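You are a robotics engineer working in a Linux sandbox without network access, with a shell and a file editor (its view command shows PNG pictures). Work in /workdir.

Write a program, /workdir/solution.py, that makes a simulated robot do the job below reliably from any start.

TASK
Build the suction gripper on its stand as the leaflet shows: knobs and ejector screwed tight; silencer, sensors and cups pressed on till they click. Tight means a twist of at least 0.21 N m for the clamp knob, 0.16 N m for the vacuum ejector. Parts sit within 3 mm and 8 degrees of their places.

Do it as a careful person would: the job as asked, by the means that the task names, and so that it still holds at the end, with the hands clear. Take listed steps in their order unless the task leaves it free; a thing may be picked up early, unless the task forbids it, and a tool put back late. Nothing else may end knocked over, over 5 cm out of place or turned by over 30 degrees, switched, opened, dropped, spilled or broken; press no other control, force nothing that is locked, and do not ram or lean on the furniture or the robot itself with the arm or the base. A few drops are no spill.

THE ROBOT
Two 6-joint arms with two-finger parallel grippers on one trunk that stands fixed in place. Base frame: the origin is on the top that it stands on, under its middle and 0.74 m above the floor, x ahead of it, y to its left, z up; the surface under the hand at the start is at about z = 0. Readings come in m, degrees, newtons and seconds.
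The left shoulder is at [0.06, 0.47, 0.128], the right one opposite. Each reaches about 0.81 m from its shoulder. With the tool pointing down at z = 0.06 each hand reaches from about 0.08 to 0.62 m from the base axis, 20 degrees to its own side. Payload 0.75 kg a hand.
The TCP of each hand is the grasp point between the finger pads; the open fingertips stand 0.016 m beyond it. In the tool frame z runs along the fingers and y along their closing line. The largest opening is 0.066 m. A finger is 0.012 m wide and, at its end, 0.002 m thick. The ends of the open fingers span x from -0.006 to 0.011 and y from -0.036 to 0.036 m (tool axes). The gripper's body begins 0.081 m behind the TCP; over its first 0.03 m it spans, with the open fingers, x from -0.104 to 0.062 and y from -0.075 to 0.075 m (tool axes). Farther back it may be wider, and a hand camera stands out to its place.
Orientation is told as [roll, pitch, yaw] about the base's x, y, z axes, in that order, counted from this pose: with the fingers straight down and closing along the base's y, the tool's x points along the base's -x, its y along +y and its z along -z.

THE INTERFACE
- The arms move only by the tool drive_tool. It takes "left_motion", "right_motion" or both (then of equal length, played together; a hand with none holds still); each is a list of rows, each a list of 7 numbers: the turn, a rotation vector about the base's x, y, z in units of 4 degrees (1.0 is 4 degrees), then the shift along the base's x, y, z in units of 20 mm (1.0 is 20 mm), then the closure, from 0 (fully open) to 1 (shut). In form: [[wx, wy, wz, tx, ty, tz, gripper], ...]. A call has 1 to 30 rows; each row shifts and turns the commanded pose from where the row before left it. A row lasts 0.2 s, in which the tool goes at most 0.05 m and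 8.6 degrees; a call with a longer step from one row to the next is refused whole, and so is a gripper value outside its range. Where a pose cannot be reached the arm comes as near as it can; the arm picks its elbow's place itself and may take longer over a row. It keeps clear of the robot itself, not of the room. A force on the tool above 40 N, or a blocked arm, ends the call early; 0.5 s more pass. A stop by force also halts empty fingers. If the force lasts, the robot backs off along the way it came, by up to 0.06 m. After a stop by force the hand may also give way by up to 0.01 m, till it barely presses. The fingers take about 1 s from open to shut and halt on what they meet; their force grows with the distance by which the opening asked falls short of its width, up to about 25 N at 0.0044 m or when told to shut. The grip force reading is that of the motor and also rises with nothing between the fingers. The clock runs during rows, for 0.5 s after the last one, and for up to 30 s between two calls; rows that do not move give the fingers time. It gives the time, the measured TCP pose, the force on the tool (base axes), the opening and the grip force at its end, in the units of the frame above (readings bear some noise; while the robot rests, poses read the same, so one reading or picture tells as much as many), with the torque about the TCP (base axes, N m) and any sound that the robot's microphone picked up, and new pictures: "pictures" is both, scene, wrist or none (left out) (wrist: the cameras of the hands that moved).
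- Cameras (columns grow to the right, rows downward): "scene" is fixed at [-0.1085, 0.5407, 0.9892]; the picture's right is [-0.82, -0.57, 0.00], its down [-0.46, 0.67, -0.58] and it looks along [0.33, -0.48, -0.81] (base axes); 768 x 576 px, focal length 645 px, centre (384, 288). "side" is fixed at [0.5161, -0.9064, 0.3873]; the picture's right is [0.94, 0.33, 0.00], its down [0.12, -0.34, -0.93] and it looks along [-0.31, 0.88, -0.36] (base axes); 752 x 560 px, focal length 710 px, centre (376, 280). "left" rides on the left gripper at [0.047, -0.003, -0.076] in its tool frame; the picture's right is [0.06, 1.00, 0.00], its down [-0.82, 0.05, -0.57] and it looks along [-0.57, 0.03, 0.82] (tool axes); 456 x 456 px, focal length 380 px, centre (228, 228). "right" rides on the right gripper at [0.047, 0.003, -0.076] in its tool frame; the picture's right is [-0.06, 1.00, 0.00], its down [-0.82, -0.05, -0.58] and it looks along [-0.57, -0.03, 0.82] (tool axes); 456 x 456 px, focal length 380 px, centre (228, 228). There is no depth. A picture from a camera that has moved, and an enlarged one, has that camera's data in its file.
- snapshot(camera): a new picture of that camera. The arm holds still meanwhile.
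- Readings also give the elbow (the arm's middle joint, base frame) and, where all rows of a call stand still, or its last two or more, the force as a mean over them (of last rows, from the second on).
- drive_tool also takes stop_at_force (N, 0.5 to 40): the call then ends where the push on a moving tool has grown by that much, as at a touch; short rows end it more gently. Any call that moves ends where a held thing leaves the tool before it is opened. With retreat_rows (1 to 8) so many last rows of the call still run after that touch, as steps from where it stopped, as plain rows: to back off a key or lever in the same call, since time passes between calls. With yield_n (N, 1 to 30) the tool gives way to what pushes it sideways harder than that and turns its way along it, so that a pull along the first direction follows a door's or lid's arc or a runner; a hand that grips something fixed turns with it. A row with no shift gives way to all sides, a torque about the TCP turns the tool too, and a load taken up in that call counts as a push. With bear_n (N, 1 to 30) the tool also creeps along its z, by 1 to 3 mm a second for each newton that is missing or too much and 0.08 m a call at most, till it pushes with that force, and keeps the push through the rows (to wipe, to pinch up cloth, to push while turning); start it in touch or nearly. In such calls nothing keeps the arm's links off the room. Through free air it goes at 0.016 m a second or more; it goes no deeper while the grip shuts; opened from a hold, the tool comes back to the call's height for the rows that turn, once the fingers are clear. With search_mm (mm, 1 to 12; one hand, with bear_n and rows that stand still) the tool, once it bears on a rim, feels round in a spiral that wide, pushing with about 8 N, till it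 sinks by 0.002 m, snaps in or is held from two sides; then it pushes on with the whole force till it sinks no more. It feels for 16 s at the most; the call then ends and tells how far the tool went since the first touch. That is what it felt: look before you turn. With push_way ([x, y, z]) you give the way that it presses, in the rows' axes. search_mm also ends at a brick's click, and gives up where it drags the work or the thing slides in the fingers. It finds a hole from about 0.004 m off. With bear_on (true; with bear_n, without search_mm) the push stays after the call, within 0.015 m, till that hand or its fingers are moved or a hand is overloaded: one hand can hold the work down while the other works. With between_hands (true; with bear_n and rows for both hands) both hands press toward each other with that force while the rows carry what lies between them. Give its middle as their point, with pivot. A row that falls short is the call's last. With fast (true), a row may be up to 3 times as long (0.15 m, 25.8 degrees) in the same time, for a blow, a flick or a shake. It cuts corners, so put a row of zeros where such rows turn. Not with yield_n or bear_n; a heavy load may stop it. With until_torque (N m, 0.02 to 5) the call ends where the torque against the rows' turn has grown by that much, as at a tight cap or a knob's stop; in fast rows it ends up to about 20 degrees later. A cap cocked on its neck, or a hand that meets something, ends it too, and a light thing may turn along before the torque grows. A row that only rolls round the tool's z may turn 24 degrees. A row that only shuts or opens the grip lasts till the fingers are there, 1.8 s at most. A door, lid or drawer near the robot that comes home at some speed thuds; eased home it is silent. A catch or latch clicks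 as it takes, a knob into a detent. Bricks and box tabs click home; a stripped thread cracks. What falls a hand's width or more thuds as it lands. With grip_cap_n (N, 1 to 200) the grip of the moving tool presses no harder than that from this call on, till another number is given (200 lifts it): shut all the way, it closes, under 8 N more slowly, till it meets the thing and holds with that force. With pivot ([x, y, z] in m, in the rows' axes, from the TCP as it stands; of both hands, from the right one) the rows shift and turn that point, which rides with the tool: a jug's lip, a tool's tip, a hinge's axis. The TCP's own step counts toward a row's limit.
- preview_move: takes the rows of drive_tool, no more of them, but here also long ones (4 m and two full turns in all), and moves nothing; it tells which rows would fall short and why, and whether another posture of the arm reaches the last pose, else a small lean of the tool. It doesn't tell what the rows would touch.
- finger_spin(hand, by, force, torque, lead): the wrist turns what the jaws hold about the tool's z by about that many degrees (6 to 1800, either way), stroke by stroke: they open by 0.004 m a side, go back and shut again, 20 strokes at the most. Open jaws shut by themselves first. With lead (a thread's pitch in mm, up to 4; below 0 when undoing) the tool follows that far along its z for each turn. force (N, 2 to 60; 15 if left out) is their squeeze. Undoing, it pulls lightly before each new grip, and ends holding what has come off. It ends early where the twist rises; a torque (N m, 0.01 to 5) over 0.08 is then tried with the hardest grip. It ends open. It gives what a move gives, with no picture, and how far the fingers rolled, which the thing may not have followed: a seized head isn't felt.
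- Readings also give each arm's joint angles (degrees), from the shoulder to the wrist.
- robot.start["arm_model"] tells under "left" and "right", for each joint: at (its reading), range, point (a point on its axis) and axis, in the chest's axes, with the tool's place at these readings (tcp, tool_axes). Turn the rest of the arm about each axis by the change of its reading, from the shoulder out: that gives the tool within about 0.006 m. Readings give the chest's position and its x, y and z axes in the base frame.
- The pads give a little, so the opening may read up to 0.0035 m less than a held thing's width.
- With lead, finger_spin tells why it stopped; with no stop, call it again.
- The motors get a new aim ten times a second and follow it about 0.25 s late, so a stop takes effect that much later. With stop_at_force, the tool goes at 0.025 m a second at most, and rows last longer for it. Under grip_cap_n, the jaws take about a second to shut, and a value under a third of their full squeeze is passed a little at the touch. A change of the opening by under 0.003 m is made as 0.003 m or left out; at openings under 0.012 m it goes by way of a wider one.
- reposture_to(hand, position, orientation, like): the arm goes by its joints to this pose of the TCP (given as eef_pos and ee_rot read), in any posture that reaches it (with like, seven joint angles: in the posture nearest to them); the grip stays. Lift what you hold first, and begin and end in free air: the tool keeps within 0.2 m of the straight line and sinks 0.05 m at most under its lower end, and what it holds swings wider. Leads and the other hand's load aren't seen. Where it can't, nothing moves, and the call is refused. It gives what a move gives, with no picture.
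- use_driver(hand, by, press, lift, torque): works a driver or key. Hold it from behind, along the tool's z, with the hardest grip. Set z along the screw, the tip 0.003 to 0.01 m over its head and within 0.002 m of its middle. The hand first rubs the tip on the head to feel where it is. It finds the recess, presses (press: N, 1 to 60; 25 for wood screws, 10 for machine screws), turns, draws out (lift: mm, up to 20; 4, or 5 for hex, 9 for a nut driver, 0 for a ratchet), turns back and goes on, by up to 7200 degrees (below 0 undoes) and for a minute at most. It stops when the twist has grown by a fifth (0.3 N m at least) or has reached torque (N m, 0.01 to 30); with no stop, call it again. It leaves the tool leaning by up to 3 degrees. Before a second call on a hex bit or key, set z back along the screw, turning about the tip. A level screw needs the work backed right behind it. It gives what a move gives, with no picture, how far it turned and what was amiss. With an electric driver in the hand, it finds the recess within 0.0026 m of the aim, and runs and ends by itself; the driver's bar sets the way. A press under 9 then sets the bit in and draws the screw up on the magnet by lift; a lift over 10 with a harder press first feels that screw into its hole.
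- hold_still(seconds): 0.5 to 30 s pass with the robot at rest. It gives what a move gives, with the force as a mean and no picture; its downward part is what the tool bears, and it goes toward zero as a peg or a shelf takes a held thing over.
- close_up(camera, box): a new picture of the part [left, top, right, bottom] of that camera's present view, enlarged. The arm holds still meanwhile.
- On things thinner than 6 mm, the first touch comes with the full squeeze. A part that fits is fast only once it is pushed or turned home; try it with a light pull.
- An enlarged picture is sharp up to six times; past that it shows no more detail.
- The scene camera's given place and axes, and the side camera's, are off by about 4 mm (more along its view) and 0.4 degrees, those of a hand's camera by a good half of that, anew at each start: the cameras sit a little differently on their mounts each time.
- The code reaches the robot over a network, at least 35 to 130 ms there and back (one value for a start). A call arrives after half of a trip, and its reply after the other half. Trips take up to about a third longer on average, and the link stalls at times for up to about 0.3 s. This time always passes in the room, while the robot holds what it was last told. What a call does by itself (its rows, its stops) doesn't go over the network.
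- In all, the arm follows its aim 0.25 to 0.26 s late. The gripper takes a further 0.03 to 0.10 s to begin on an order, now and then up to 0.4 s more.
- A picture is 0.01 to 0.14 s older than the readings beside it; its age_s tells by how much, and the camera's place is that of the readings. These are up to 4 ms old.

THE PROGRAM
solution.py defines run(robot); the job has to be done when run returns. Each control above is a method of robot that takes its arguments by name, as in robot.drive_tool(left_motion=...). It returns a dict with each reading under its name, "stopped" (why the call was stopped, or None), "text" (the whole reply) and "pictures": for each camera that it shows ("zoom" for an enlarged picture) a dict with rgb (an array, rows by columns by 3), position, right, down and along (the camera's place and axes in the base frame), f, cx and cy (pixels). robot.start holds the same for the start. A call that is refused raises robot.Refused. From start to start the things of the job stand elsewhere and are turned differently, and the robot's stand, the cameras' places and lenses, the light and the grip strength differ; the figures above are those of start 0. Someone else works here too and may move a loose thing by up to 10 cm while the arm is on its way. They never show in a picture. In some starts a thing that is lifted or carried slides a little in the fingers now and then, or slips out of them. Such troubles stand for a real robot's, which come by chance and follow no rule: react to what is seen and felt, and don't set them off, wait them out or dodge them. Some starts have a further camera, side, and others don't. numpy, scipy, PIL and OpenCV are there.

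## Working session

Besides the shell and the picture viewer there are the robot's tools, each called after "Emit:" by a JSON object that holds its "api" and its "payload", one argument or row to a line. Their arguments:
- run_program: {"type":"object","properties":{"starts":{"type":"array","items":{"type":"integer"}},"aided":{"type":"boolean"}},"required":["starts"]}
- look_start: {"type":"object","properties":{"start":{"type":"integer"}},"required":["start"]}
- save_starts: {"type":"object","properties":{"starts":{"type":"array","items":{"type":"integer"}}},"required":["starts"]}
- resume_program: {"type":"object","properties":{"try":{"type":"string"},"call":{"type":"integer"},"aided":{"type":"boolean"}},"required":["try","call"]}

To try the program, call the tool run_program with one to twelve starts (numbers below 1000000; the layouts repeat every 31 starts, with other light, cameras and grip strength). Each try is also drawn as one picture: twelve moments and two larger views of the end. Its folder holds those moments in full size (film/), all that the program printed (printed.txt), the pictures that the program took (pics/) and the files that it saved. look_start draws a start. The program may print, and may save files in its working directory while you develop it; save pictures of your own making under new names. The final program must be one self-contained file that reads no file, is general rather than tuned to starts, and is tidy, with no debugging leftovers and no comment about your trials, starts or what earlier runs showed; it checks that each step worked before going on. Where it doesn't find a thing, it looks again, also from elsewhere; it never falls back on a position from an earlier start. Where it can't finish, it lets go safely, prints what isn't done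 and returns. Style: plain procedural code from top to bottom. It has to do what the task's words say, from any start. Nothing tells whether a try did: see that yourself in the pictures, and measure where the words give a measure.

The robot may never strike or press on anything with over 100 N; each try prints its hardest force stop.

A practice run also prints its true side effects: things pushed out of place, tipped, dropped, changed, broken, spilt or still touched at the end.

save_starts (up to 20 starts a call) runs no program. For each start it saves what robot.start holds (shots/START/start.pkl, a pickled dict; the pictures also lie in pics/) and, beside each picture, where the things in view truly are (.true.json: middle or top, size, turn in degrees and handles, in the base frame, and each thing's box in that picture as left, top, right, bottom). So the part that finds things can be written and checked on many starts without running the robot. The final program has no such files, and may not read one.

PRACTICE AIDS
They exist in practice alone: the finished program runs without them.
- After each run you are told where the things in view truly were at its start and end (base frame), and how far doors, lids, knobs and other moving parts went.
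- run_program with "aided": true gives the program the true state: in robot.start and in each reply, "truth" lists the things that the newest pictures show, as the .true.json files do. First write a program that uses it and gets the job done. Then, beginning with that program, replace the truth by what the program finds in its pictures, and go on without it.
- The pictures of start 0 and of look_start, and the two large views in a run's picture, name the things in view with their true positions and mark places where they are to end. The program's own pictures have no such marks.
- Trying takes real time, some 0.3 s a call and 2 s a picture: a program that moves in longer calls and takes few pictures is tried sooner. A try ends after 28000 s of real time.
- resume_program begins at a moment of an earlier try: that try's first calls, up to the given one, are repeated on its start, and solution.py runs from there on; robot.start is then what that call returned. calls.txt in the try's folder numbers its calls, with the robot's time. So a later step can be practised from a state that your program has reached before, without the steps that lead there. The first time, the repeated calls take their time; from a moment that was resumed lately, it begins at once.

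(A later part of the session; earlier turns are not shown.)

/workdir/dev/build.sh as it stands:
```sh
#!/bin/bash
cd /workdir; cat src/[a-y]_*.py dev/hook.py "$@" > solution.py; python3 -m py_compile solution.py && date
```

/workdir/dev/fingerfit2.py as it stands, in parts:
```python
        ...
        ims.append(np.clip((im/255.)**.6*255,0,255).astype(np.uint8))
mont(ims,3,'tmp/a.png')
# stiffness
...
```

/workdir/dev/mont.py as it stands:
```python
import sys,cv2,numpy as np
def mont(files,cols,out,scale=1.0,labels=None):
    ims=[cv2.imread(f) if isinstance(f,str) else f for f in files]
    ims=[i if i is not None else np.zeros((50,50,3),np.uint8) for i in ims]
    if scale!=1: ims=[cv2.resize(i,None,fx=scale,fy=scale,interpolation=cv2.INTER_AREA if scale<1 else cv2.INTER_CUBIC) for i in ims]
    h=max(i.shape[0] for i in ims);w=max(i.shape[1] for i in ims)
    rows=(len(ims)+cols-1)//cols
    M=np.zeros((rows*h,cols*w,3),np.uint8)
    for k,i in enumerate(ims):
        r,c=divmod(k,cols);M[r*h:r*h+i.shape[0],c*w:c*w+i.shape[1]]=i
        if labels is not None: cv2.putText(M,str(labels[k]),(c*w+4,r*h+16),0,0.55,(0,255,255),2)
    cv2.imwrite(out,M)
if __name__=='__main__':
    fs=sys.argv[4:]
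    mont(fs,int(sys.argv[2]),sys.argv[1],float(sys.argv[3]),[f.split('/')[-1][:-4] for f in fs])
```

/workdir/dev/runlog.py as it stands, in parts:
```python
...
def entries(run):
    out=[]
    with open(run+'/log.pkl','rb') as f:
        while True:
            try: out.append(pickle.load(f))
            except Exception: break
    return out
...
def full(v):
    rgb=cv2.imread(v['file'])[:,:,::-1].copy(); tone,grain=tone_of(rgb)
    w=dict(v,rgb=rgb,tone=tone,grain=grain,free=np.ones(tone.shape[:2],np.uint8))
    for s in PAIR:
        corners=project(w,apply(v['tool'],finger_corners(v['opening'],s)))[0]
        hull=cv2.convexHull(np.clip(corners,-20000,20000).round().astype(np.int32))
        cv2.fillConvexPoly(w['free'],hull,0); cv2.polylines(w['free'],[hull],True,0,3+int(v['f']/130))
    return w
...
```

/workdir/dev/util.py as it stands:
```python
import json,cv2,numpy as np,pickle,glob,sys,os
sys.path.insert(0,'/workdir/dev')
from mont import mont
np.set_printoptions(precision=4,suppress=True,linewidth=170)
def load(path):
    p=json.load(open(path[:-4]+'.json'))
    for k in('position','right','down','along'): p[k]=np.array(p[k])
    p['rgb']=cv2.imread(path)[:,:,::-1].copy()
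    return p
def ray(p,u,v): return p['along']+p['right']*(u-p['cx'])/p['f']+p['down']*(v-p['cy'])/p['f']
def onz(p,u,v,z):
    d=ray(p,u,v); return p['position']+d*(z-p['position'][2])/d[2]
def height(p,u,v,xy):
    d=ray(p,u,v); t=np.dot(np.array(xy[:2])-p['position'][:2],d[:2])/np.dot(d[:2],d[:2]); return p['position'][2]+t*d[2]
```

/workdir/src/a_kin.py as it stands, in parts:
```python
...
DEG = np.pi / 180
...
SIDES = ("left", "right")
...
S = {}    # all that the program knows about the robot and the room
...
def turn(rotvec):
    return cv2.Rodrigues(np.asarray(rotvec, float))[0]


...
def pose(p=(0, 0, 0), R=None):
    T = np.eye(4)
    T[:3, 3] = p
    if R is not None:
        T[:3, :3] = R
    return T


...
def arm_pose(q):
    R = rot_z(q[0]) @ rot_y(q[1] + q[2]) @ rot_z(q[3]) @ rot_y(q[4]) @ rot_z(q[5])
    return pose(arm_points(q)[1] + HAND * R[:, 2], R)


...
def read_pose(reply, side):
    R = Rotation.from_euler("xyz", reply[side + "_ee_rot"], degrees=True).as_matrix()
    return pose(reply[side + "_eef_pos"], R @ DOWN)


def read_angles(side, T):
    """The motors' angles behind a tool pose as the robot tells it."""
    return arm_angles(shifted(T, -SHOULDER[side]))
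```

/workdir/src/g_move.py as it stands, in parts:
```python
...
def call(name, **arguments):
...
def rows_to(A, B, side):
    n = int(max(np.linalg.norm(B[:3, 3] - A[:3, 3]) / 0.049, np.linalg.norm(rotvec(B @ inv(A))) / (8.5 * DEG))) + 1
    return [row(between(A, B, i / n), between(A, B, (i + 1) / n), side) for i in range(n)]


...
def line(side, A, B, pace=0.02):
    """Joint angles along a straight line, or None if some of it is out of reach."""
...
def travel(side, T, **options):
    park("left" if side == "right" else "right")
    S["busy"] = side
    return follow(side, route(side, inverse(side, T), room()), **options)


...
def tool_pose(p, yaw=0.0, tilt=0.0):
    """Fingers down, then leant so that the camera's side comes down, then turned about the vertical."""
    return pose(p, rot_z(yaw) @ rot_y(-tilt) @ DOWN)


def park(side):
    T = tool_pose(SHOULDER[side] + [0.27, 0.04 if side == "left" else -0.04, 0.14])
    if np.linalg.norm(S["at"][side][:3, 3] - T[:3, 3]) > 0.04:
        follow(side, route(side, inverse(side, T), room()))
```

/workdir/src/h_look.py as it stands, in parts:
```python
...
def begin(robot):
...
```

```bash
cd /workdir; cat runs/008_start4/notes.txt; tail -n +19 runs/008_start11/notes.txt | head -70
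```

```text
  43  137.8 cross arm [304.61, 294.94, 25.58] 0.557 0.783
  43  137.8 cross arm [354.28, 450.67, 25.73] 0.595 0.832
  43  137.8 cup [261.02, 69.68, 24.06] 0.66 0.782
  43  137.8 ejector [435.12, 172.3, 13.38] 89.926 0.455
  43  137.8 knob [457.89, 293.77, 9.99] 0.26 0.774
  43  137.8 cup [252.63, -3.34, 23.94] 0.327 0.91
  43  137.8 spine [141.12, 169.57, 22.97] 0.678 0.9
  43  137.8 cup [291.68, -224.66, 25.96] 0.059 0.94
  43  137.8 sensor [394.06, -42.95, 7.46] 90.013 0.567
  43  137.8 sensor [457.58, -100.27, 7.44] 89.981 0.779
  43  137.8 spring [394.49, -224.52, 13.0] 0.059 0.939
  43  137.8 spring [435.04, -286.41, 12.97] 0.192 0.952
  43  137.8 spring [454.49, -210.91, 12.99] 0.067 0.941
  43  137.8 cup [161.73, -337.1, 11.88] 0.174 0.914
  43  137.8 spring [394.91, 86.91, 12.92] 0.225 0.924
  43  137.8 silencer [298.31, 174.48, 20.61] 90.072 0.819
  43  137.8 checkpoint
  43  137.8 plan 0 spine ('left', np.float64(0.0), 0.008, np.float64(1.2), False)
  44  143.5 examine spine [141.47, 170.74, 23.16] 0.051 merit 0.595 agree 0.824 moved [0.35, 1.18, 0.19]
  45  145.0 closer 0.727 [0.02, -0.42, -0.32] (np.float64(0.48148148148148145), np.float64(0.7692307692307693))
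  52  151.3 grasp miss [0.46, -0.08, 0.22] [1.0, -4.0, -1.2]
  53  152.7 gripped 29.7 31.9 [-0.17, -0.72, 0.69]
  54  154.1 feel spine agree 0.651 shift [-0.78, 0.13, 0.29] turn [0.07, -0.13, -0.1]
  54  154.1 checkpoint
  55  156.5 feel spine agree 0.679 shift [-0.05, -0.02, 0.0] turn [0.06, 0.01, 0.01]
  55  156.5 seat 0.987 114 [-0.05, 0.03, -0.13] [0.05, -0.05, -0.01]
  56  157.8 at 12 [-0.32, -0.38, 22.76]
  57  159.2 at 6 [-1.29, 0.4, 14.32]
  57  159.2 feel spine agree 0.663 shift [0.09, 0.0, -0.11] turn [0.0, 0.03, 0.0]
  57  159.2 seat 0.977 105 [-0.05, 0.3, -0.27] [0.14, 0.01, 0.02]
  58  160.1 at 4.0 [-1.15, 0.5, 13.48] 0.302
  59  160.9 at 2.5 [0.96, 0.03, 13.58] 0.236
  60  161.7 at 1.5 [0.88, -0.23, 11.48] 0.35
  61  162.6 at 1.0 [-1.8, 0.8, 10.4] 0.53
  62  163.3 at 1.0 [0.38, -1.81, 10.42] 0.337
  63  164.1 at 1.0 [0.77, 1.0, 10.47] 0.276
  63  164.1 checkpoint
  64  165.2 lower 7.0 [-0.05, -0.76, 7.94] [0.3, -0.7, -2.4]
  65  166.6 lower -2.0 [0.12, -0.8, 0.06] [0.0, 0.2, 9.5]
  67  169.4 inspect 0.839 [-0.15, -0.53, 0.93] [-0.07, -0.04, -0.17]
  67  169.4 checkpoint
  67  169.4 plan 1 cross arm ('left', np.float64(0.0), 0.006, np.float64(1.44), False)
  68  173.7 examine cross arm [353.99, 450.89, 25.56] 0.267 merit 0.893 agree 0.848 moved [-0.29, 0.21, -0.17]
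  69  175.2 closer 0.804 [0.6, 0.17, -0.18] (np.float64(0.75), np.float64(1.0))
  77  182.1 grasp miss [-0.3, -0.49, 0.06] [-3.4, 0.2, 1.3]
  78  183.1 gripped 25.4 32.3 [-0.88, -0.57, 0.12]
  79  184.5 feel cross arm agree 0.727 shift [-0.24, 0.14, 0.58] turn [-0.17, 0.2, 0.01]
  79  184.5 checkpoint
  80  187.2 feel cross arm agree 0.753 shift [-0.28, 0.02, 0.18] turn [0.06, -0.0, 0.01]
  80  187.2 seat 0.82 94 [-0.05, 0.73, -0.05] [0.01, -0.03, 0.03]
  81  188.7 at 12 [-0.16, -0.66, 31.15]
  82  189.7 at 6 [-0.76, 0.33, 31.63]
  82  189.7 feel cross arm agree 0.744 shift [0.12, -0.02, 0.06] turn [0.0, -0.2, -0.01]
  82  189.7 seat 0.903 86 [0.24, 0.38, -0.15] [-0.04, -0.04, 0.04]
  83  190.6 at 4.0 [0.39, 0.06, 29.37] 0.031
  84  191.4 at 2.5 [0.77, -0.46, 29.16] 0.117
  85  192.2 at 1.5 [0.21, -0.04, 27.47] 0.075
  85  192.2 checkpoint
  86  193.2 lower 23.0 [-0.26, -0.46, 24.0] [1.6, -0.4, 0.8]
  87  195.4 lower 1.0 [-0.86, -0.3, 1.31] [0.7, -1.2, 1.1]
  89  198.4 inspect 0.814 [-0.6, 0.69, -1.13] [0.2, 0.13, -0.23]
  89  198.4 checkpoint
  89  198.4 plan 2 cross arm ('left', np.float64(0.0), 0.006, np.float64(1.73), False)
  90  200.0 examine cross arm [305.87, 294.8, 25.77] 0.245 merit 0.902 agree 0.859 moved [1.26, -0.14, 0.18]
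  91  201.8 closer 0.823 [0.22, -0.12, -0.2] (np.float64(0.75), np.float64(1.0))
  94  204.7 grasp miss [0.34, -0.0, 0.25] [0.1, -0.2, 2.1]
  95  205.9 gripped 25.4 32.4 [0.45, 0.1, 0.6]
  96  207.3 feel cross arm agree 0.73 shift [-0.46, 0.14, 0.38] turn [-0.36, -0.32, -0.28]
  96  207.3 checkpoint
  97  210.7 feel cross arm agree 0.702 shift [0.12, 0.02, 0.26] turn [0.17, -0.15, 0.02]
  97  210.7 seat 0.862 85 [-0.54, -0.08, -0.09] [-0.06, -0.04, 0.03]
  98  212.0 at 12 [2.42, 0.44, 37.77]
  99  213.4 at 6 [1.01, -0.62, 32.24]
  99  213.4 feel cross arm agree 0.682 shift [-0.05, 0.0, 0.11] turn [0.03, -0.15, -0.0]
  99  213.4 seat 0.822 89 [-0.38, 0.2, -0.31] [-0.04, -0.06, 0.12]
 100  214.3 at 4.0 [-0.43, -0.13, 28.25] 0.072
 101  215.1 at 2.5 [-0.87, 0.68, 28.59] 0.24
 102  215.9 at 1.5 [-0.43, -0.14, 28.05] 0.17
 103  216.7 at 1.0 [0.03, -0.96, 27.25] 0.287
 104  217.5 at 1.0 [1.48, 1.73, 26.22] 0.349
 105  218.3 at 1.0 [1.63, 0.79, 26.77] 0.201
 105  218.3 checkpoint
 106  219.4 lower 23.0 [-0.19, 0.27, 22.14] [1.0, 0.0, 1.1]
 107  221.6 lower 1.0 [-0.13, -0.27, 0.35] [1.1, -1.3, 0.2]
 109  224.4 inspect 0.8 [-0.61, 0.3, -1.44] [0.17, 0.15, 0.22]
 109  224.4 checkpoint
 109  224.4 plan 3 knob ('left', np.float64(0.0), 0.008, np.float64(1.19), False)
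 111  231.2 examine knob [458.99, 294.17, 10.66] 0.295 merit 0.827 agree 0.749 moved [-0.28, 0.06, 0.7]
 112  233.1 closer 0.609 [-0.05, -0.5, -0.66] (np.float64(1.0), np.float64(1.0))
 119  239.6 grasp miss [1.93, 0.07, 0.78] [2.0, -1.5, 2.0]
 120  240.6 gripped 28.7 31.8 [1.85, -0.43, 1.07]
 121  242.0 feel knob agree 0.611 shift [-0.45, 0.1, 0.15] turn [-0.01, 0.55, -0.24]
 121  242.0 checkpoint
 123  245.2 feel knob agree 0.594 shift [-0.01, 0.01, -0.0] turn [-0.09, -0.48, -0.04]
 123  245.2 seat 0.795 301 [-0.46, 0.9, -0.59] [-0.01, 0.01, 0.15]
 124  246.6 at 12 [0.28, 0.24, 24.79]
 125  247.8 at 6 [0.8, -0.7, 20.31]
 126  247.8 feel knob agree 0.56 shift [0.02, 0.01, -0.02] turn [0.12, 0.1, 0.14]
 126  247.8 seat 0.764 208 [-0.38, 1.1, -0.59] [-0.03, 0.07, 0.17]
 127  248.8 at 4.0 [-0.87, 0.91, 17.27] 0.155
 128  249.7 at 2.5 [0.18, 0.16, 15.88] 0.13
 128  249.7 checkpoint
 129  250.6 lower 11.0 [-0.02, 0.01, 12.51] [0.6, -0.5, 3.2]
 130  252.2 lower -2.0 [0.3, -1.28, 6.65] [-3.7, 6.0, 25.2]
 130  252.2 checkpoint
  50  164.7 plan 0 spine ('left', np.float64(0.0), 0.008, np.float64(1.26), False)
  51  169.1 examine spine [308.51, 343.65, 23.32] 0.124 merit 0.624 agree 0.863 moved [-0.05, 0.1, 0.43]
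  52  170.6 closer 0.802 [-0.21, -0.09, -0.35] (np.float64(0.48148148148148145), np.float64(0.46153846153846156))
  55  173.6 grasp miss [0.17, -0.0, -0.59] [0.1, -1.1, 2.8]
  56  174.8 gripped 29.7 29.9 [0.52, -1.0, 0.92]
  57  176.2 feel spine agree 0.718 shift [0.23, 0.1, 0.06] turn [0.1, -0.05, 0.44]
  57  176.2 checkpoint
  58  179.2 feel spine agree 0.727 shift [-0.02, 0.01, 0.04] turn [-0.14, 0.01, -0.02]
  58  179.2 seat 0.99 104 [-0.03, -0.05, 0.09] [0.13, -0.07, 0.0]
  59  180.3 at 12 [-1.71, 1.09, 22.48]
  60  181.7 at 6 [0.4, 1.29, 16.05]
  60  181.7 feel spine agree 0.714 shift [0.06, -0.02, -0.04] turn [0.13, 0.01, 0.01]
  60  181.7 seat 0.981 90 [-0.26, -0.26, 0.1] [0.13, -0.03, 0.05]
  61  182.6 at 4.0 [0.77, 1.38, 13.8] 0.261
  62  183.3 at 2.5 [-0.45, -2.21, 12.04] 0.455
  63  184.2 at 1.5 [0.19, -0.14, 11.46] 0.132
  63  184.2 checkpoint
  64  185.2 lower 7.0 [0.42, 0.16, 8.07] [0.1, 0.3, 0.0]
  65  186.6 lower -2.0 [0.41, 0.31, 1.06] [2.7, -2.7, 9.8]
  67  190.2 inspect 0.802 [-0.25, 0.43, 1.52] [-0.04, -2.36, 0.1]
  67  190.2 checkpoint
  67  190.2 plan 1 cross arm ('left', np.float64(0.0), 0.006, np.float64(3.3), False)
  68  192.9 examine cross arm [210.76, 304.29, 25.04] 0.09 merit 0.673 agree 0.853 moved [0.12, 0.32, -0.1]
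  69  194.3 closer 0.788 [-0.39, -0.17, 0.2] (np.float64(0.5), np.float64(1.0))
  76  200.2 grasp miss [1.35, -0.26, 1.08] [1.7, -2.6, 0.2]
  77  201.4 gripped 25.5 29.9 [1.44, -0.42, 1.3]
  78  202.7 feel cross arm agree 0.745 shift [0.31, 0.1, -0.06] turn [-0.21, 0.16, 0.02]
  78  202.7 checkpoint
  79  207.0 feel cross arm agree 0.707 shift [-0.12, 0.01, -0.04] turn [-0.03, -0.07, 0.01]
  79  207.0 seat 0.384 66 [0.0, 0.0, 0.0] [0.0, 0.0, 0.0]
  80  208.3 at 12 [-0.49, -1.16, 38.66]
  81  209.6 at 6 [-0.08, 0.63, 31.74]
  81  209.6 feel cross arm agree 0.714 shift [-0.06, -0.0, 0.02] turn [0.06, 0.16, -0.02]
  81  209.6 seat 0.372 70 [0.0, 0.0, 0.0] [0.0, 0.0, 0.0]
  82  210.6 at 4.0 [0.39, 0.4, 29.67] 0.174
  83  211.4 at 2.5 [0.14, 0.37, 27.81] 0.14
  84  212.2 at 1.5 [0.46, -0.17, 27.78] 0.078
  85  212.9 at 1.0 [0.14, 0.23, 27.09] 0.079
  85  212.9 checkpoint
  86  213.9 lower 23.0 [-0.34, -0.48, 25.21] [0.0, 0.9, 2.2]
  87  216.3 lower 1.0 [2.93, -1.91, 18.94] [-5.3, 8.8, 26.8]
  89  220.5 inspect 0.101 [0.15, -0.58, -0.45] [0.14, 0.05, -0.1]
  89  220.5 checkpoint
  89  220.5 plan 2 cross arm ('left', np.float64(-15.0), 0.0047, np.float64(3.79), False)
  90  224.6 plan 2 cross arm None
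  90  224.6 Traceback (most recent call last):
  File "solution.py", line 1855, in run
    side=fetch(step); part=S['held'][side]
  File "solution.py", line 1845, in fetch
    if not pick_up(plan): continue
           ~~~~~~~^^^^^^
  File "solution.py", line 1651, in pick_up
    side, part = plan["side"], plan["part"]
                 ~~~~^^^^^^^^
TypeError: 'NoneType' object is not subscriptable
```

```bash
cd /workdir && grep -n -A45 "plan 1 " runs/008_start0/notes.txt | cut -c1-170 | head -48; cat > dev/an6.py <<'E'
from runlog import *
import sys
def moves(run):
    E=entries(run); out=[]; prev=None; cmd={}
    start=None
    for e in E:
        if e[0]!='call' or 'left_eef_pos' not in e[4]: continue
        _,n,name,k,r,at,lead=e
        if prev is not None and name=='drive_tool':
            for side in SIDES:
                rows=k.get(side+'_motion')
                if rows is None: continue
                A=read_pose(prev,side); B=read_pose(r,side)
                C=cmd.get(side)
                out.append(dict(n=n,side=side,rows=np.array(rows),A=A,B=B,r=r,prev=prev,k=k))
        prev=r
    return out
if __name__=='__main__':
    np.set_printoptions(precision=2,suppress=True,linewidth=200)
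    for m in moves(sys.argv[1]):
        if not int(sys.argv[2])<=m['n']<=int(sys.argv[3]): continue
        A,B,side=m['A'],m['B'],m['side']; C=A.copy()
        for w in m['rows']: C=pose(C[:3,3]+w[3:6]*.02,turn(w[:3]*4*DEG)@C[:3,:3])
        qa,qb,qc=(read_angles(side,T) for T in (A,B,C))
        print(m['n'],len(m['rows']),'cmd',(qc-qa)/DEG,'got',(qb-qa)/DEG,'F',m['r'][side+'_force'],'q',(qb/DEG).round()[[1,2,4]])
E
python3 dev/an6.py runs/008_start4 45 65;  python3 dev/an6.py runs/008_start4 98 119
```

```text
43:  72  186.9 plan 1 cross arm ('left', np.float64(0.0), 0.006, np.float64(1.57), False)
44-  73  191.5 examine cross arm [225.21, 442.31, 25.35] 0.173 merit 0.678 agree 0.861 moved [1.3, -0.16, -0.3]
45-  74  193.1 closer 0.843 [0.06, -0.27, -0.18] (np.float64(0.5), np.float64(1.0))
46-  81  198.9 grasp miss [-0.77, 0.95, -2.31] [4.1, -1.4, -2.3]
47-  82  199.9 gripped 25.5 25.1 [-0.44, 0.99, -2.43]
48-  83  201.2 feel cross arm agree 0.795 shift [-0.47, -0.04, 0.41] turn [-0.52, 0.18, -0.14]
49-  83  201.2 checkpoint
50-  84  204.5 feel cross arm agree 0.785 shift [-0.05, 0.01, 0.02] turn [0.0, 0.03, -0.01]
51-  84  204.5 seat 0.531 105 [2.23, -0.3, 0.14] [-0.02, 0.13, -0.26]
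52-  85  205.5 at 12 [0.77, 0.94, 38.7]
53-  86  206.8 at 6 [0.64, -1.09, 34.06]
54-  86  206.8 feel cross arm agree 0.786 shift [0.0, 0.01, 0.09] turn [-0.0, -0.12, 0.01]
55-  86  206.8 seat 0.478 100 [2.09, 0.12, 0.1] [-0.0, 0.14, -0.21]
56-  87  208.1 at 4.0 [0.3, -0.27, 29.94] 0.203
57-  88  208.9 at 2.5 [-1.45, -0.75, 28.15] 0.249
58-  89  209.7 at 1.5 [0.01, 0.38, 26.98] 0.229
59-  90  210.4 at 1.0 [-0.3, 0.19, 26.8] 0.126
60-  91  211.2 at 1.0 [-1.57, 0.13, 26.94] 0.43
61-  92  211.9 at 1.0 [0.84, -0.48, 26.94] 0.272
62-  92  211.9 checkpoint
63-  93  212.8 lower 23.0 [1.34, -0.13, 24.65] [-0.9, 4.0, 4.7]
64-  94  215.0 lower 1.0 [4.78, -2.06, 17.09] [-1.0, 4.8, 24.3]
65-  96  217.9 inspect 0.388 [0.32, -1.96, 1.1] [-0.14, -0.57, -4.53]
66-  96  217.9 checkpoint
67-  96  217.9 plan 2 cross arm ('left', np.float64(15.0), 0.0047, np.float64(2.1), False)
68-  97  221.5 examine cross arm [430.22, 343.56, 25.14] 0.08 merit 0.89 agree 0.844 moved [2.35, -0.95, -0.25]
69-  98  223.0 closer 0.799 [0.12, 0.1, -0.02] (np.float64(0.75), np.float64(1.0))
70- 104  228.1 grasp miss [-0.08, -0.21, 0.62] [4.3, -1.1, -2.6]
71- 105  229.1 gripped 25.5 24.7 [0.15, -0.42, 0.39]
72- 106  230.4 feel cross arm agree 0.739 shift [0.35, -0.03, -0.2] turn [0.03, 0.08, 0.0]
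73- 106  230.4 checkpoint
74- 107  234.5 feel cross arm agree 0.709 shift [-0.28, 0.03, 0.21] turn [0.03, -0.02, 0.02]
75- 107  234.5 seat 0.827 100 [1.01, -1.44, -0.06] [-0.01, 0.26, 0.05]
76- 108  235.7 at 12 [-1.26, 0.22, 30.38]
77- 109  236.7 at 6 [0.57, -0.21, 32.4]
78- 109  236.7 feel cross arm agree 0.666 shift [-0.08, -0.01, 0.05] turn [0.03, -0.02, -0.01]
79- 109  236.7 seat 0.687 63 [0.85, -1.65, -0.08] [-0.01, 0.08, 0.06]
80- 110  237.5 at 4.0 [-1.08, -0.2, 31.14] 0.593
81- 111  238.2 at 2.5 [1.6, 1.27, 27.98] 0.183
82- 112  239.0 at 1.5 [-0.14, 0.13, 27.94] 0.221
83- 112  239.0 checkpoint
84- 113  239.9 lower 23.0 [-0.28, 0.64, 18.77] [1.1, -8.7, 0.9]
85- 114  241.7 lower 1.0 [0.22, 0.05, 8.73] [-0.1, -5.6, 7.3]
86- 116  244.4 inspect 0.713 [-0.24, 1.21, -2.29] [-1.27, 0.44, 0.75]
87- 116  244.4 checkpoint
88- 116  244.4 plan 3 knob ('left', np.float64(0.0), 0.008, np.float64(1.12), False)
45 4 cmd [-0.67  4.11  5.18  1.07 -9.3  -0.76] got [-0.49  3.88  4.51  1.04 -8.94 -0.66] F [1.5, -0.8, 1.8] q [  2. 125.  53.]
46 2 cmd [-0.21  0.78  0.14 -0.45 -1.16 -0.27] got [-0.19  0.71  0.14 -0.5  -1.12 -0.23] F [0.6, 0.1, 1.8] q [  2. 125.  52.]
47 3 cmd [-0.05  1.9   0.99  0.6  -2.89  0.34] got [-0.12  1.93  1.03  0.34 -3.07  0.34] F [0.4, 0.2, 1.8] q [  4. 126.  49.]
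48 1 cmd [ 0.18  0.55  0.2  -0.38 -0.63 -0.5 ] got [-0.02  0.42  0.15  0.09 -0.35 -0.54] F [0.9, -0.9, 1.6] q [  5. 126.  49.]
49 1 cmd [ 0.16  0.14  0.05 -0.27 -0.28  0.73] got [ 0.07  0.26  0.16 -0.48 -0.59  0.47] F [0.3, -0.5, 2.7] q [  5. 127.  48.]
50 1 cmd [ 0.01 -0.88 -0.62  0.61  0.65 -0.61] got [-0.03 -0.05 -0.02  0.42  0.48 -0.28] F [-1.0, 1.8, -2.0] q [  5. 127.  48.]
51 1 cmd [ 0.04 -0.57 -0.28 -0.48 -0.49  0.41] got [ 0.01 -0.12 -0.27 -0.17 -0.21  0.04] F [0.8, -0.7, -2.4] q [  5. 126.  48.]
52 1 cmd [0.02 0.48 0.96 0.06 0.08 0.13] got [ 0.05 -0.07  0.41 -0.17 -0.27  0.31] F [1.0, -4.0, -1.2] q [  5. 127.  48.]
53 1 cmd [0. 0. 0. 0. 0. 0.] got [-0.03  0.06  0.04  0.34  0.   -0.17] F [1.2, -3.0, -0.1] q [  5. 127.  48.]
54 4 cmd [ 0.07 -4.47 -2.9   0.2   6.33 -0.13] got [ 0.02 -3.45 -2.43  0.08  6.37 -0.21] F [0.2, -0.8, -7.9] q [  1. 124.  54.]
55 8 cmd [ 15.69  13.38 -26.92   0.53  14.35   9.53] got [ 15.77  12.87 -27.18  -0.07  14.31   9.66] F [-3.5, 5.1, -4.0] q [14. 97. 69.]
56 3 cmd [-0.51  0.92  2.21  0.22 -2.85 -0.69] got [-0.19  0.6   1.72  0.01 -2.87 -0.3 ] F [1.2, -1.3, -1.2] q [15. 99. 66.]
57 4 cmd [-0.05  0.75  0.29  0.22 -0.66  0.15] got [-0.28  0.82  0.54  0.43 -0.83 -0.05] F [-1.4, 1.6, -3.2] q [16. 99. 65.]
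58 1 cmd [ 0.53  0.14 -0.55 -0.57 -0.12  0.33] got [ 0.24  0.17 -0.02 -0.44  0.01  0.26] F [-2.7, 4.9, -3.2] q [16. 99. 65.]
59 1 cmd [ 0.    0.1   0.31  0.54 -0.39 -0.62] got [ 0.22  0.   -0.03 -0.01 -0.35 -0.04] F [-1.9, 1.7, -1.4] q [16. 99. 65.]
60 1 cmd [-0.5   0.18  0.35  0.21 -0.21 -0.14] got [-0.22  0.09  0.31  0.4  -0.57 -0.34] F [0.5, 0.8, -1.0] q [ 16. 100.  64.]
61 1 cmd [-0.    0.13 -0.55 -0.52  0.62  0.64] got [-0.17  0.25 -0.15 -0.18  0.74  0.05] F [-2.7, 3.8, -3.1] q [16. 99. 65.]
62 1 cmd [ 0.45 -0.96  0.33 -0.01 -0.8   0.16] got [ 0.14  0.02 -0.03 -0.14 -0.83  0.4 ] F [2.0, -4.4, -4.4] q [16. 99. 64.]
63 1 cmd [ 0.03 -0.53  0.2   0.44  0.69 -0.67] got [ 0.23 -0.   -0.    0.05  0.59 -0.06] F [2.9, -5.8, -5.0] q [16. 99. 65.]
64 2 cmd [-0.49  1.58  0.34  0.08 -1.2  -0.18] got [-0.41  0.04  0.48  0.38 -1.07 -0.48] F [0.3, -0.7, -2.4] q [ 16. 100.  63.]
65 4 cmd [ 0.47  0.94  0.68 -0.64 -1.33  0.73] got [ 0.26  0.83  0.42 -0.53 -1.04  0.69] F [0.0, 0.2, 9.5] q [ 17. 100.  62.]
98 3 cmd [ 0.64  1.09  1.71  0.54 -1.94  0.22] got [ 0.54  1.27  0.66  0.4  -1.39  0.02] F [0.1, 0.3, 1.0] q [27. 72. 80.]
99 4 cmd [-0.48 -0.05  1.12 -0.55 -1.24  0.22] got [-0.09  0.12  0.87 -0.27 -1.2   0.12] F [0.2, -0.5, -0.7] q [27. 73. 79.]
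100 1 cmd [-0.04 -0.02  0.46 -0.03 -0.27 -0.25] got [-0.08  0.01  0.79 -0.06 -0.68 -0.04] F [1.6, -1.2, 0.3] q [27. 74. 79.]
101 1 cmd [ 0.12  0.13 -0.81  0.09  0.49 -0.06] got [-0.04  0.03 -0.12  0.07  0.39 -0.07] F [-3.3, 5.7, -3.2] q [27. 74. 79.]
102 1 cmd [ 0.2   0.08  0.57 -0.1  -0.74  0.24] got [ 0.03  0.17 -0.17 -0.05 -0.06  0.13] F [-1.8, 2.8, -0.4] q [27. 74. 79.]
103 1 cmd [ 0.05 -0.6   0.52  0.02 -0.43 -0.29] got [ 0.1  -0.06  0.25 -0.22 -0.56 -0.02] F [1.3, -3.0, -0.5] q [27. 74. 78.]
104 1 cmd [-0.16 -0.16  0.09  0.54  0.44 -0.15] got [0.08 0.02 0.16 0.48 0.24 0.03] F [0.9, 0.0, -2.5] q [27. 74. 79.]
105 1 cmd [-0.17 -0.33 -0.47 -0.61 -0.39 -0.07] got [-0.   -0.08  0.03 -0.07 -0.25  0.01] F [-0.4, -0.4, -2.3] q [27. 74. 78.]
106 2 cmd [-0.13  1.31  0.75 -0.2  -0.52 -0.09] got [-0.09  0.08  0.78 -0.31 -0.95  0.01] F [1.0, 0.0, 1.1] q [27. 75. 77.]
107 8 cmd [-0.07  1.32  1.95  0.33 -3.12 -0.05] got [ 0.01  1.48  1.83 -0.16 -3.02 -0.08] F [1.1, -1.3, 0.2] q [29. 77. 74.]
108 1 cmd [0. 0. 0. 0. 0. 0.] got [-0.22 -0.01  0.06  0.09 -0.14 -0.22] F [0.6, -0.2, 1.6] q [29. 77. 74.]
109 6 cmd [ 0.46 -4.07 -8.94  0.16 11.21 -0.08] got [ 0.31 -2.59 -8.4   0.33 10.94  0.04] F [0.3, -1.7, -4.0] q [26. 68. 85.]
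110 30 cmd [ 38.87  -6.82  25.81   3.22 -19.81 103.45] got [ 39.71  -7.23  22.35   0.77 -14.68 105.09] F [0.3, -0.5, 1.6] q [19. 91. 70.]
112 5 cmd [ 0.46  3.48  4.   -1.02 -7.4   1.45] got [ 0.38  3.43  4.29 -0.78 -7.54  1.48] F [0.6, 0.0, 2.3] q [22. 95. 63.]
113 2 cmd [ 0.12  0.5   0.02  0.26 -0.6  -0.49] got [ 0.17  0.2   0.53 -0.08 -0.96 -0.47] F [1.2, -0.2, 3.0] q [22. 96. 62.]
114 3 cmd [-0.42  1.58  0.4   0.14 -1.84  0.73] got [-0.13  1.74  0.09  0.4  -1.57  0.29] F [0.6, 0.2, 1.3] q [24. 96. 60.]
115 2 cmd [-0.03  0.23  0.57 -0.62 -0.9   0.08] got [-0.21  0.51  0.25 -0.32 -0.68  0.17] F [0.7, 0.2, 1.7] q [25. 96. 60.]
116 1 cmd [ 0.46 -1.64  0.33  0.12 -0.22 -0.35] got [ 0.35 -0.34  0.67 -0.29 -0.53  0.18] F [5.5, -2.9, -0.9] q [24. 97. 59.]
117 1 cmd [-0.45  0.47 -1.15  0.58  0.66 -0.45] got [-0.09 -0.   -0.32  0.43  0.07 -0.47] F [-0.8, 1.6, -2.1] q [24. 96. 59.]
118 1 cmd [-0.09  0.54 -0.05 -0.35  0.25  0.63] got [-0.2  -0.03 -0.26  0.03  0.43 -0.07] F [-3.8, 0.9, -1.1] q [24. 96. 60.]
119 1 cmd [ 0.38  0.46  0.99 -0.14 -0.52  0.28] got [ 0.04  0.    0.57 -0.21 -0.24  0.42] F [2.0, -1.5, 2.0] q [24. 97. 59.]
```

```bash
cd /workdir && cat > dev/exp6.py <<'E'
def run(robot):
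    begin(robot); park('right'); rng=np.random.default_rng(1); side='left'; out=[]
    for p,yaw in(((0.3,0.2,0.15),0),((0.3,0.0,0.12),-0.8)):
        travel(side,tool_pose(p,yaw),rest=3)
        base=S['q'][side].copy(); c=np.zeros(6)
        step=np.array([.08,.25,.18,.1,.1,.12])*DEG
        seq=[1]*7+[-1]*10+[1]*9+[-8,8,-3,3,-1,-1,-1,2,2,2]
        for s in seq:
            c2=c+s*step
            r=call('drive_tool',left_motion=rows_to(arm_pose(base+c),arm_pose(base+c2),side)); c=c2
            qs=[(r['clock'],S['q'][side]-base,r['left_force'])]
            for _ in range(2):
                r=call('hold_still',seconds=0.5); qs.append((r['clock'],S['q'][side]-base,r['left_force']))
            out.append((c.copy(),qs))
    _pk.dump(out,open('steps.pkl','wb'))
E
dev/build.sh dev/exp6.py
```

```text
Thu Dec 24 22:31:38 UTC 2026
```

Emit:
{"api": "run_program", "payload": {
  "starts": [4,0]
}}

```text
start 4: the program ran to its end; ended at 224 s after 219 calls; force stops 0; side effects: none; picture: runs/009_start4/film.png
truly, at the start (base frame, m): tool spine middle [0.141, 0.166, 0.023], turned -96.0 degrees; cross arm middle [0.356, 0.445, 0.025], turned 104.0 degrees; stem spring middle [0.43, -0.295, 0.013], turned -7.0 degrees; stem spring middle [0.45, -0.22, 0.013], turned 83.0 degrees; cross arm middle [0.306, 0.289, 0.025], turned 95.0 degrees; stem spring middle [0.393, 0.08, 0.013], turned 17.0 degrees; stem spring middle [0.39, -0.233, 0.013], turned 142.0 degrees; clamp knob middle [0.459, 0.287, 0.01], turned 54.0 degrees; pan sensor middle [0.391, -0.052, 0.008], turned 60.0 degrees; suction cup middle [0.287, -0.232, 0.026], turned -82.0 degrees; suction cup middle [0.157, -0.342, 0.012], turned -71.0 degrees; clamp knob middle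 [0.344, 0.53, 0.01], turned 110.0 degrees; pan sensor middle [0.454, -0.107, 0.008], turned -113.0 degrees; suction cup middle [0.26, 0.064, 0.024], turned 88.0 degrees; suction cup middle [0.251, -0.008, 0.024], turned -154.0 degrees; vacuum ejector middle [0.432, 0.164, 0.014], turned -83.0 degrees
truly, at the end (base frame, m): tool spine middle [0.141, 0.166, 0.023], turned -96.0 degrees; cross arm middle [0.356, 0.445, 0.025], turned 104.0 degrees; stem spring middle [0.43, -0.295, 0.013], turned -7.0 degrees; stem spring middle [0.45, -0.22, 0.013], turned 83.0 degrees; cross arm middle [0.306, 0.289, 0.025], turned 95.0 degrees; stem spring middle [0.393, 0.08, 0.013], turned 17.0 degrees; stem spring middle [0.39, -0.233, 0.013], turned 142.0 degrees; clamp knob middle [0.459, 0.287, 0.01], turned 54.0 degrees; pan sensor middle [0.391, -0.052, 0.008], turned 60.0 degrees; suction cup middle [0.287, -0.232, 0.026], turned -82.0 degrees; suction cup middle [0.157, -0.342, 0.012], turned -71.0 degrees; clamp knob middle [0.344, 0.53, 0.01], turned 110.0 degrees; pan sensor middle [0.454, -0.107, 0.008], turned -113.0 degrees; suction cup middle [0.26, 0.064, 0.024], turned 88.0 degrees; suction cup middle [0.251, -0.008, 0.024], turned -154.0 degrees; vacuum ejector middle [0.432, 0.164, 0.014], turned -83.0 degrees

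start 0: the program ran to its end; ended at 212 s after 219 calls; force stops 0; side effects: none; picture: runs/009_start0/film.png
truly, at the start (base frame, m): tool spine middle [0.195, 0.279, 0.023], turned 37.0 degrees; cross arm middle [0.438, 0.339, 0.025], turned -171.0 degrees; stem spring middle [0.388, 0.004, 0.013], turned 2.0 degrees; stem spring middle [0.369, -0.13, 0.008], turned 49.0 degrees; cross arm middle [0.234, 0.439, 0.025], turned 118.0 degrees; stem spring middle [0.266, -0.211, 0.027], turned -41.0 degrees; stem spring middle [0.418, -0.19, 0.013], turned 138.0 degrees; clamp knob middle [0.374, 0.234, 0.01], turned -102.0 degrees; pan sensor middle [0.065, -0.161, 0.008], turned 8.0 degrees; suction cup middle [0.436, -0.275, 0.012], turned 170.0 degrees; suction cup middle [0.385, -0.44, 0.012], turned 175.0 degrees; clamp knob middle [0.105, 0.101, 0.01], turned -151.0 degrees; pan sensor middle [0.143, -0.024, 0.008], turned -164.0 degrees; suction cup middle [0.126, -0.357, 0.012], turned -39.0 degrees; suction cup middle [0.285, -0.145, 0.013], turned 123.0 degrees; vacuum ejector middle [0.232, -0.436, 0.014], turned -125.0 degrees
truly, at the end (base frame, m): tool spine middle [0.195, 0.279, 0.023], turned 37.0 degrees; cross arm middle [0.438, 0.339, 0.025], turned -171.0 degrees; stem spring middle [0.388, 0.004, 0.013], turned 2.0 degrees; stem spring middle [0.369, -0.13, 0.008], turned 49.0 degrees; cross arm middle [0.234, 0.439, 0.025], turned 118.0 degrees; stem spring middle [0.266, -0.211, 0.027], turned -41.0 degrees; stem spring middle [0.418, -0.19, 0.013], turned 138.0 degrees; clamp knob middle [0.374, 0.234, 0.01], turned -102.0 degrees; pan sensor middle [0.065, -0.161, 0.008], turned 8.0 degrees; suction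 cup middle [0.436, -0.275, 0.012], turned 170.0 degrees; suction cup middle [0.385, -0.44, 0.012], turned 175.0 degrees; clamp knob middle [0.105, 0.101, 0.01], turned -151.0 degrees; pan sensor middle [0.143, -0.024, 0.008], turned -164.0 degrees; suction cup middle [0.126, -0.357, 0.012], turned -39.0 degrees; suction cup middle [0.285, -0.145, 0.013], turned 123.0 degrees; vacuum ejector middle [0.232, -0.436, 0.014], turned -125.0 degrees
```

```bash
cd /workdir && cat > dev/an7.py <<'E'
from util import *
out=[pickle.load(open('runs/009_start%d/steps.pkl'%k,'rb')) for k in (4,0)]
W,H=900,170; im=np.full((6*H,2*W,3),255,np.uint8)
for k,o in enumerate(out):
  for j in range(6):
    C=np.array([c[j] for c,_ in o])*180/np.pi; Q=np.array([[q[1][j] for q in qs] for _,qs in o])*180/np.pi
    lo,hi=min(C.min(),Q.min()),max(C.max(),Q.max()); Y=lambda v:int(j*H+H-8-(v-lo)/(hi-lo)*(H-16)); dx=W/len(C)
    for i in range(len(C)):
        cv2.line(im,(int(k*W+i*dx),Y(C[i])),(int(k*W+(i+1)*dx),Y(C[i])),(0,0,255),1)
        for m in range(3): cv2.circle(im,(int(k*W+(i+.2+.3*m)*dx),Y(Q[i,m])),1,[(0,160,0),(255,0,0),(0,0,0)][m],-1)
    cv2.putText(im,'j%d range %.2f'%(j,hi-lo),(k*W+5,j*H+14),0,.45,(0,0,0),1)
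cv2.imwrite('tmp/a.png',im)
print([round(q[0],2) for c,qs in out[0][:3] for q in qs])
E
python3 dev/an7.py
```

```text
[6.1, 7.2, 8.2, 9.1, 10.2, 11.2, 12.1, 13.1, 14.2]
```

View /workdir/tmp/a.png

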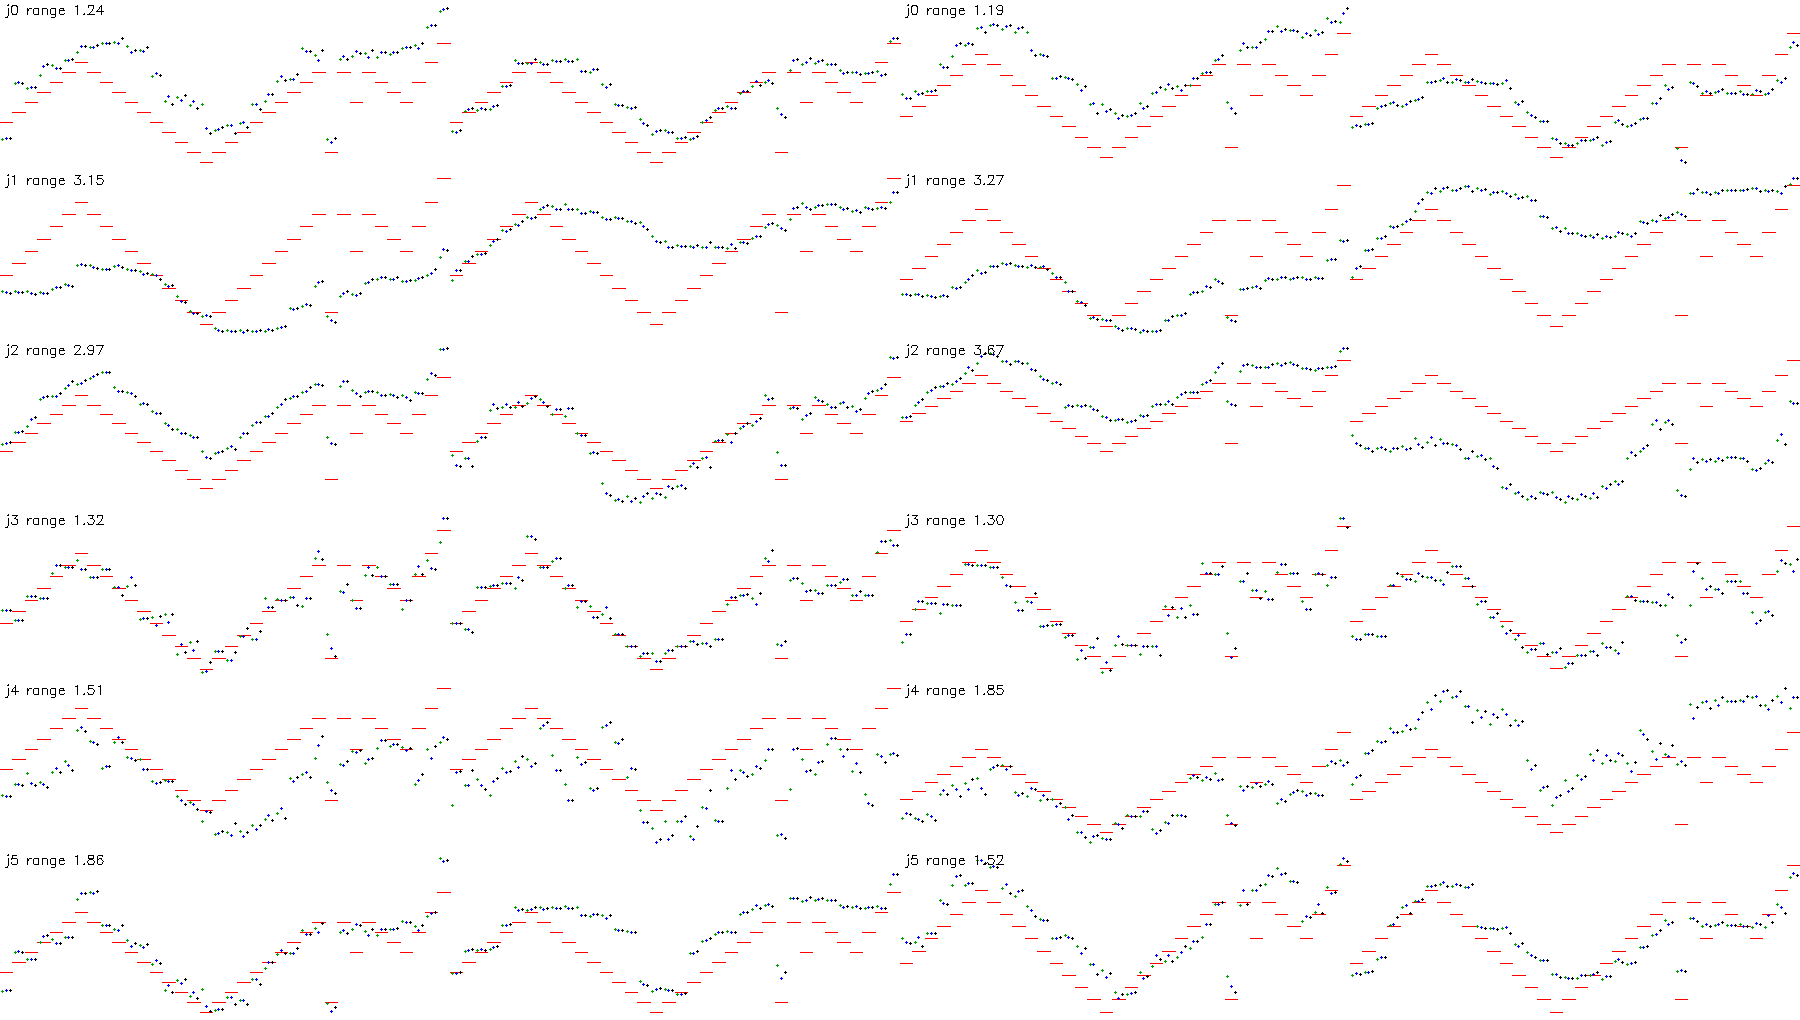

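```bash
cd /workdir && cat > dev/an8.py <<'E'
from runlog import *
from scipy.optimize import minimize
np.set_printoptions(precision=3,suppress=True,linewidth=200)
segs=[]
for k in (4,0):
    o=pickle.load(open('runs/009_start%d/steps.pkl'%k,'rb'))
    for h in (o[:36],o[36:]): segs.append((np.array([c for c,_ in h])/DEG,np.array([qs[0][1] for _,qs in h])/DEG,np.array([qs[2][1] for _,qs in h])/DEG))
R=[]
for j in range(6):
    best=[]
    for s in np.arange(0,1.2,.025):
      for soft in (0,.03,.06,.1,.15,.25):
        res=[]
        for C,Q,Q2 in segs:
            b=None
            for x0 in np.linspace(-s,s,5):
                x=C[0,j]+x0; X=[]
                for c in C[:,j]:
                    x=np.clip(x+soft*(c-x),c-s,c+s); X.append(x)
                r=Q[:,j]-X; r-=r.mean()
                if b is None or r.std()<b.std(): b=r
            res.append(b)
        best.append((np.std(res),s,soft,np.concatenate(res)))
    b=min(best,key=lambda b:b[0]); R.append(b[3]); r=b[3]
    print(j,'sd %.3f slack %.3f soft %.2f'%b[:3],'lag1 corr %.2f lag2 %.2f lag4 %.2f'%tuple(np.corrcoef(r[k:],r[:-k])[0,1] for k in (1,2,4)),'hold drift sd %.3f'%np.std([Q2[:,j]-Q[:,j] for C,Q,Q2 in segs]))
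print(np.corrcoef(R))
# zero-row calls
for run in glob.glob('runs/008_*'):
    from an6 import moves
    for m in moves(run):
        if abs(m['rows'][:,:6]).max()==0: print(m['n'],((read_angles(m['side'],m['B'])-read_angles(m['side'],m['A']))/DEG).round(2),((m['B']-m['A'])[:3,3]*1000).round(1))
E
python3 dev/an8.py
```

```text
0 sd 0.074 slack 0.125 soft 0.00 lag1 corr 0.36 lag2 0.17 lag4 0.03 hold drift sd 0.041
1 sd 0.140 slack 0.850 soft 0.15 lag1 corr 0.44 lag2 0.22 lag4 0.04 hold drift sd 0.077
2 sd 0.257 slack 0.150 soft 0.00 lag1 corr 0.61 lag2 0.39 lag4 0.15 hold drift sd 0.100
3 sd 0.101 slack 0.075 soft 0.25 lag1 corr -0.16 lag2 -0.00 lag4 0.14 hold drift sd 0.061
4 sd 0.159 slack 0.175 soft 0.15 lag1 corr 0.38 lag2 0.09 lag4 -0.12 hold drift sd 0.088
5 sd 0.139 slack 0.150 soft 0.00 lag1 corr 0.44 lag2 0.26 lag4 -0.04 hold drift sd 0.048
[[ 1.     0.111  0.015 -0.342 -0.143  0.481]
 [ 0.111  1.    -0.397 -0.045  0.27   0.014]
 [ 0.015 -0.397  1.     0.022 -0.564 -0.082]
 [-0.342 -0.045  0.022  1.    -0.039 -0.205]
 [-0.143  0.27  -0.564 -0.039  1.    -0.021]
 [ 0.481  0.014 -0.082 -0.205 -0.021  1.   ]]
58 [-0.3  -0.01 -0.09  0.15  0.12 -0.21] [-0.6 -0.7  0.4]
71 [ 0.13  1.23  0.48  0.06 -0.67 -0.06] [  0.7   1.9 -13.5]
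82 [ 0.06 -0.03 -0.   -0.1   0.11  0.13] [-0.3  0.   0.1]
95 [-0.49  1.83  0.7  -0.07 -0.61  0.01] [ -4.9   0.6 -17.4]
105 [-0.01  0.   -0.03  0.04  0.14 -0.21] [-0.2  0.2  0.2]
115 [ 0.02 -0.08  0.3  -0.08 -0.38 -0.51] [ 0.  -0.3 -0.8]
125 [ 0.02  0.07 -0.13  0.25  0.06 -0.04] [0.9 0.3 0.1]
56 [-0.   -0.03  0.44  0.28 -0.65 -0.8 ] [-0.4  1.  -1.5]
66 [-0.02 -0.03  0.03  0.19 -0.11 -0.19] [0.5 0.  0.1]
77 [ 0.02 -0.09  0.15 -0.01 -0.21  0.02] [-0.1  0.2 -0.2]
88 [-0.04 -0.    0.04  0.06  0.04  0.03] [-0.3  0.2 -0.2]
53 [-0.03  0.06  0.04  0.34  0.   -0.17] [ 0.5  0.7 -0.6]
66 [-0.01  0.03  0.25  0.1  -0.5  -0.2 ] [ 0.4  0.  -1.4]
78 [-0.04  0.08 -0.09  0.13 -0.02 -0.53] [ 0.5  0.1 -0.1]
88 [ 0.    0.2  -0.01 -0.02  0.24  0.01] [-0.7  0.6 -1.1]
95 [ 0.08  0.06  0.01 -0.2  -0.05  0.11] [ 0.  -0.1 -0.3]
108 [-0.22 -0.01  0.06  0.09 -0.14 -0.22] [-1.3 -0.8 -0.3]
120 [ 0.07  0.02  0.04 -0.   -0.05  0.08] [ 0.1  0.5 -0.3]
```

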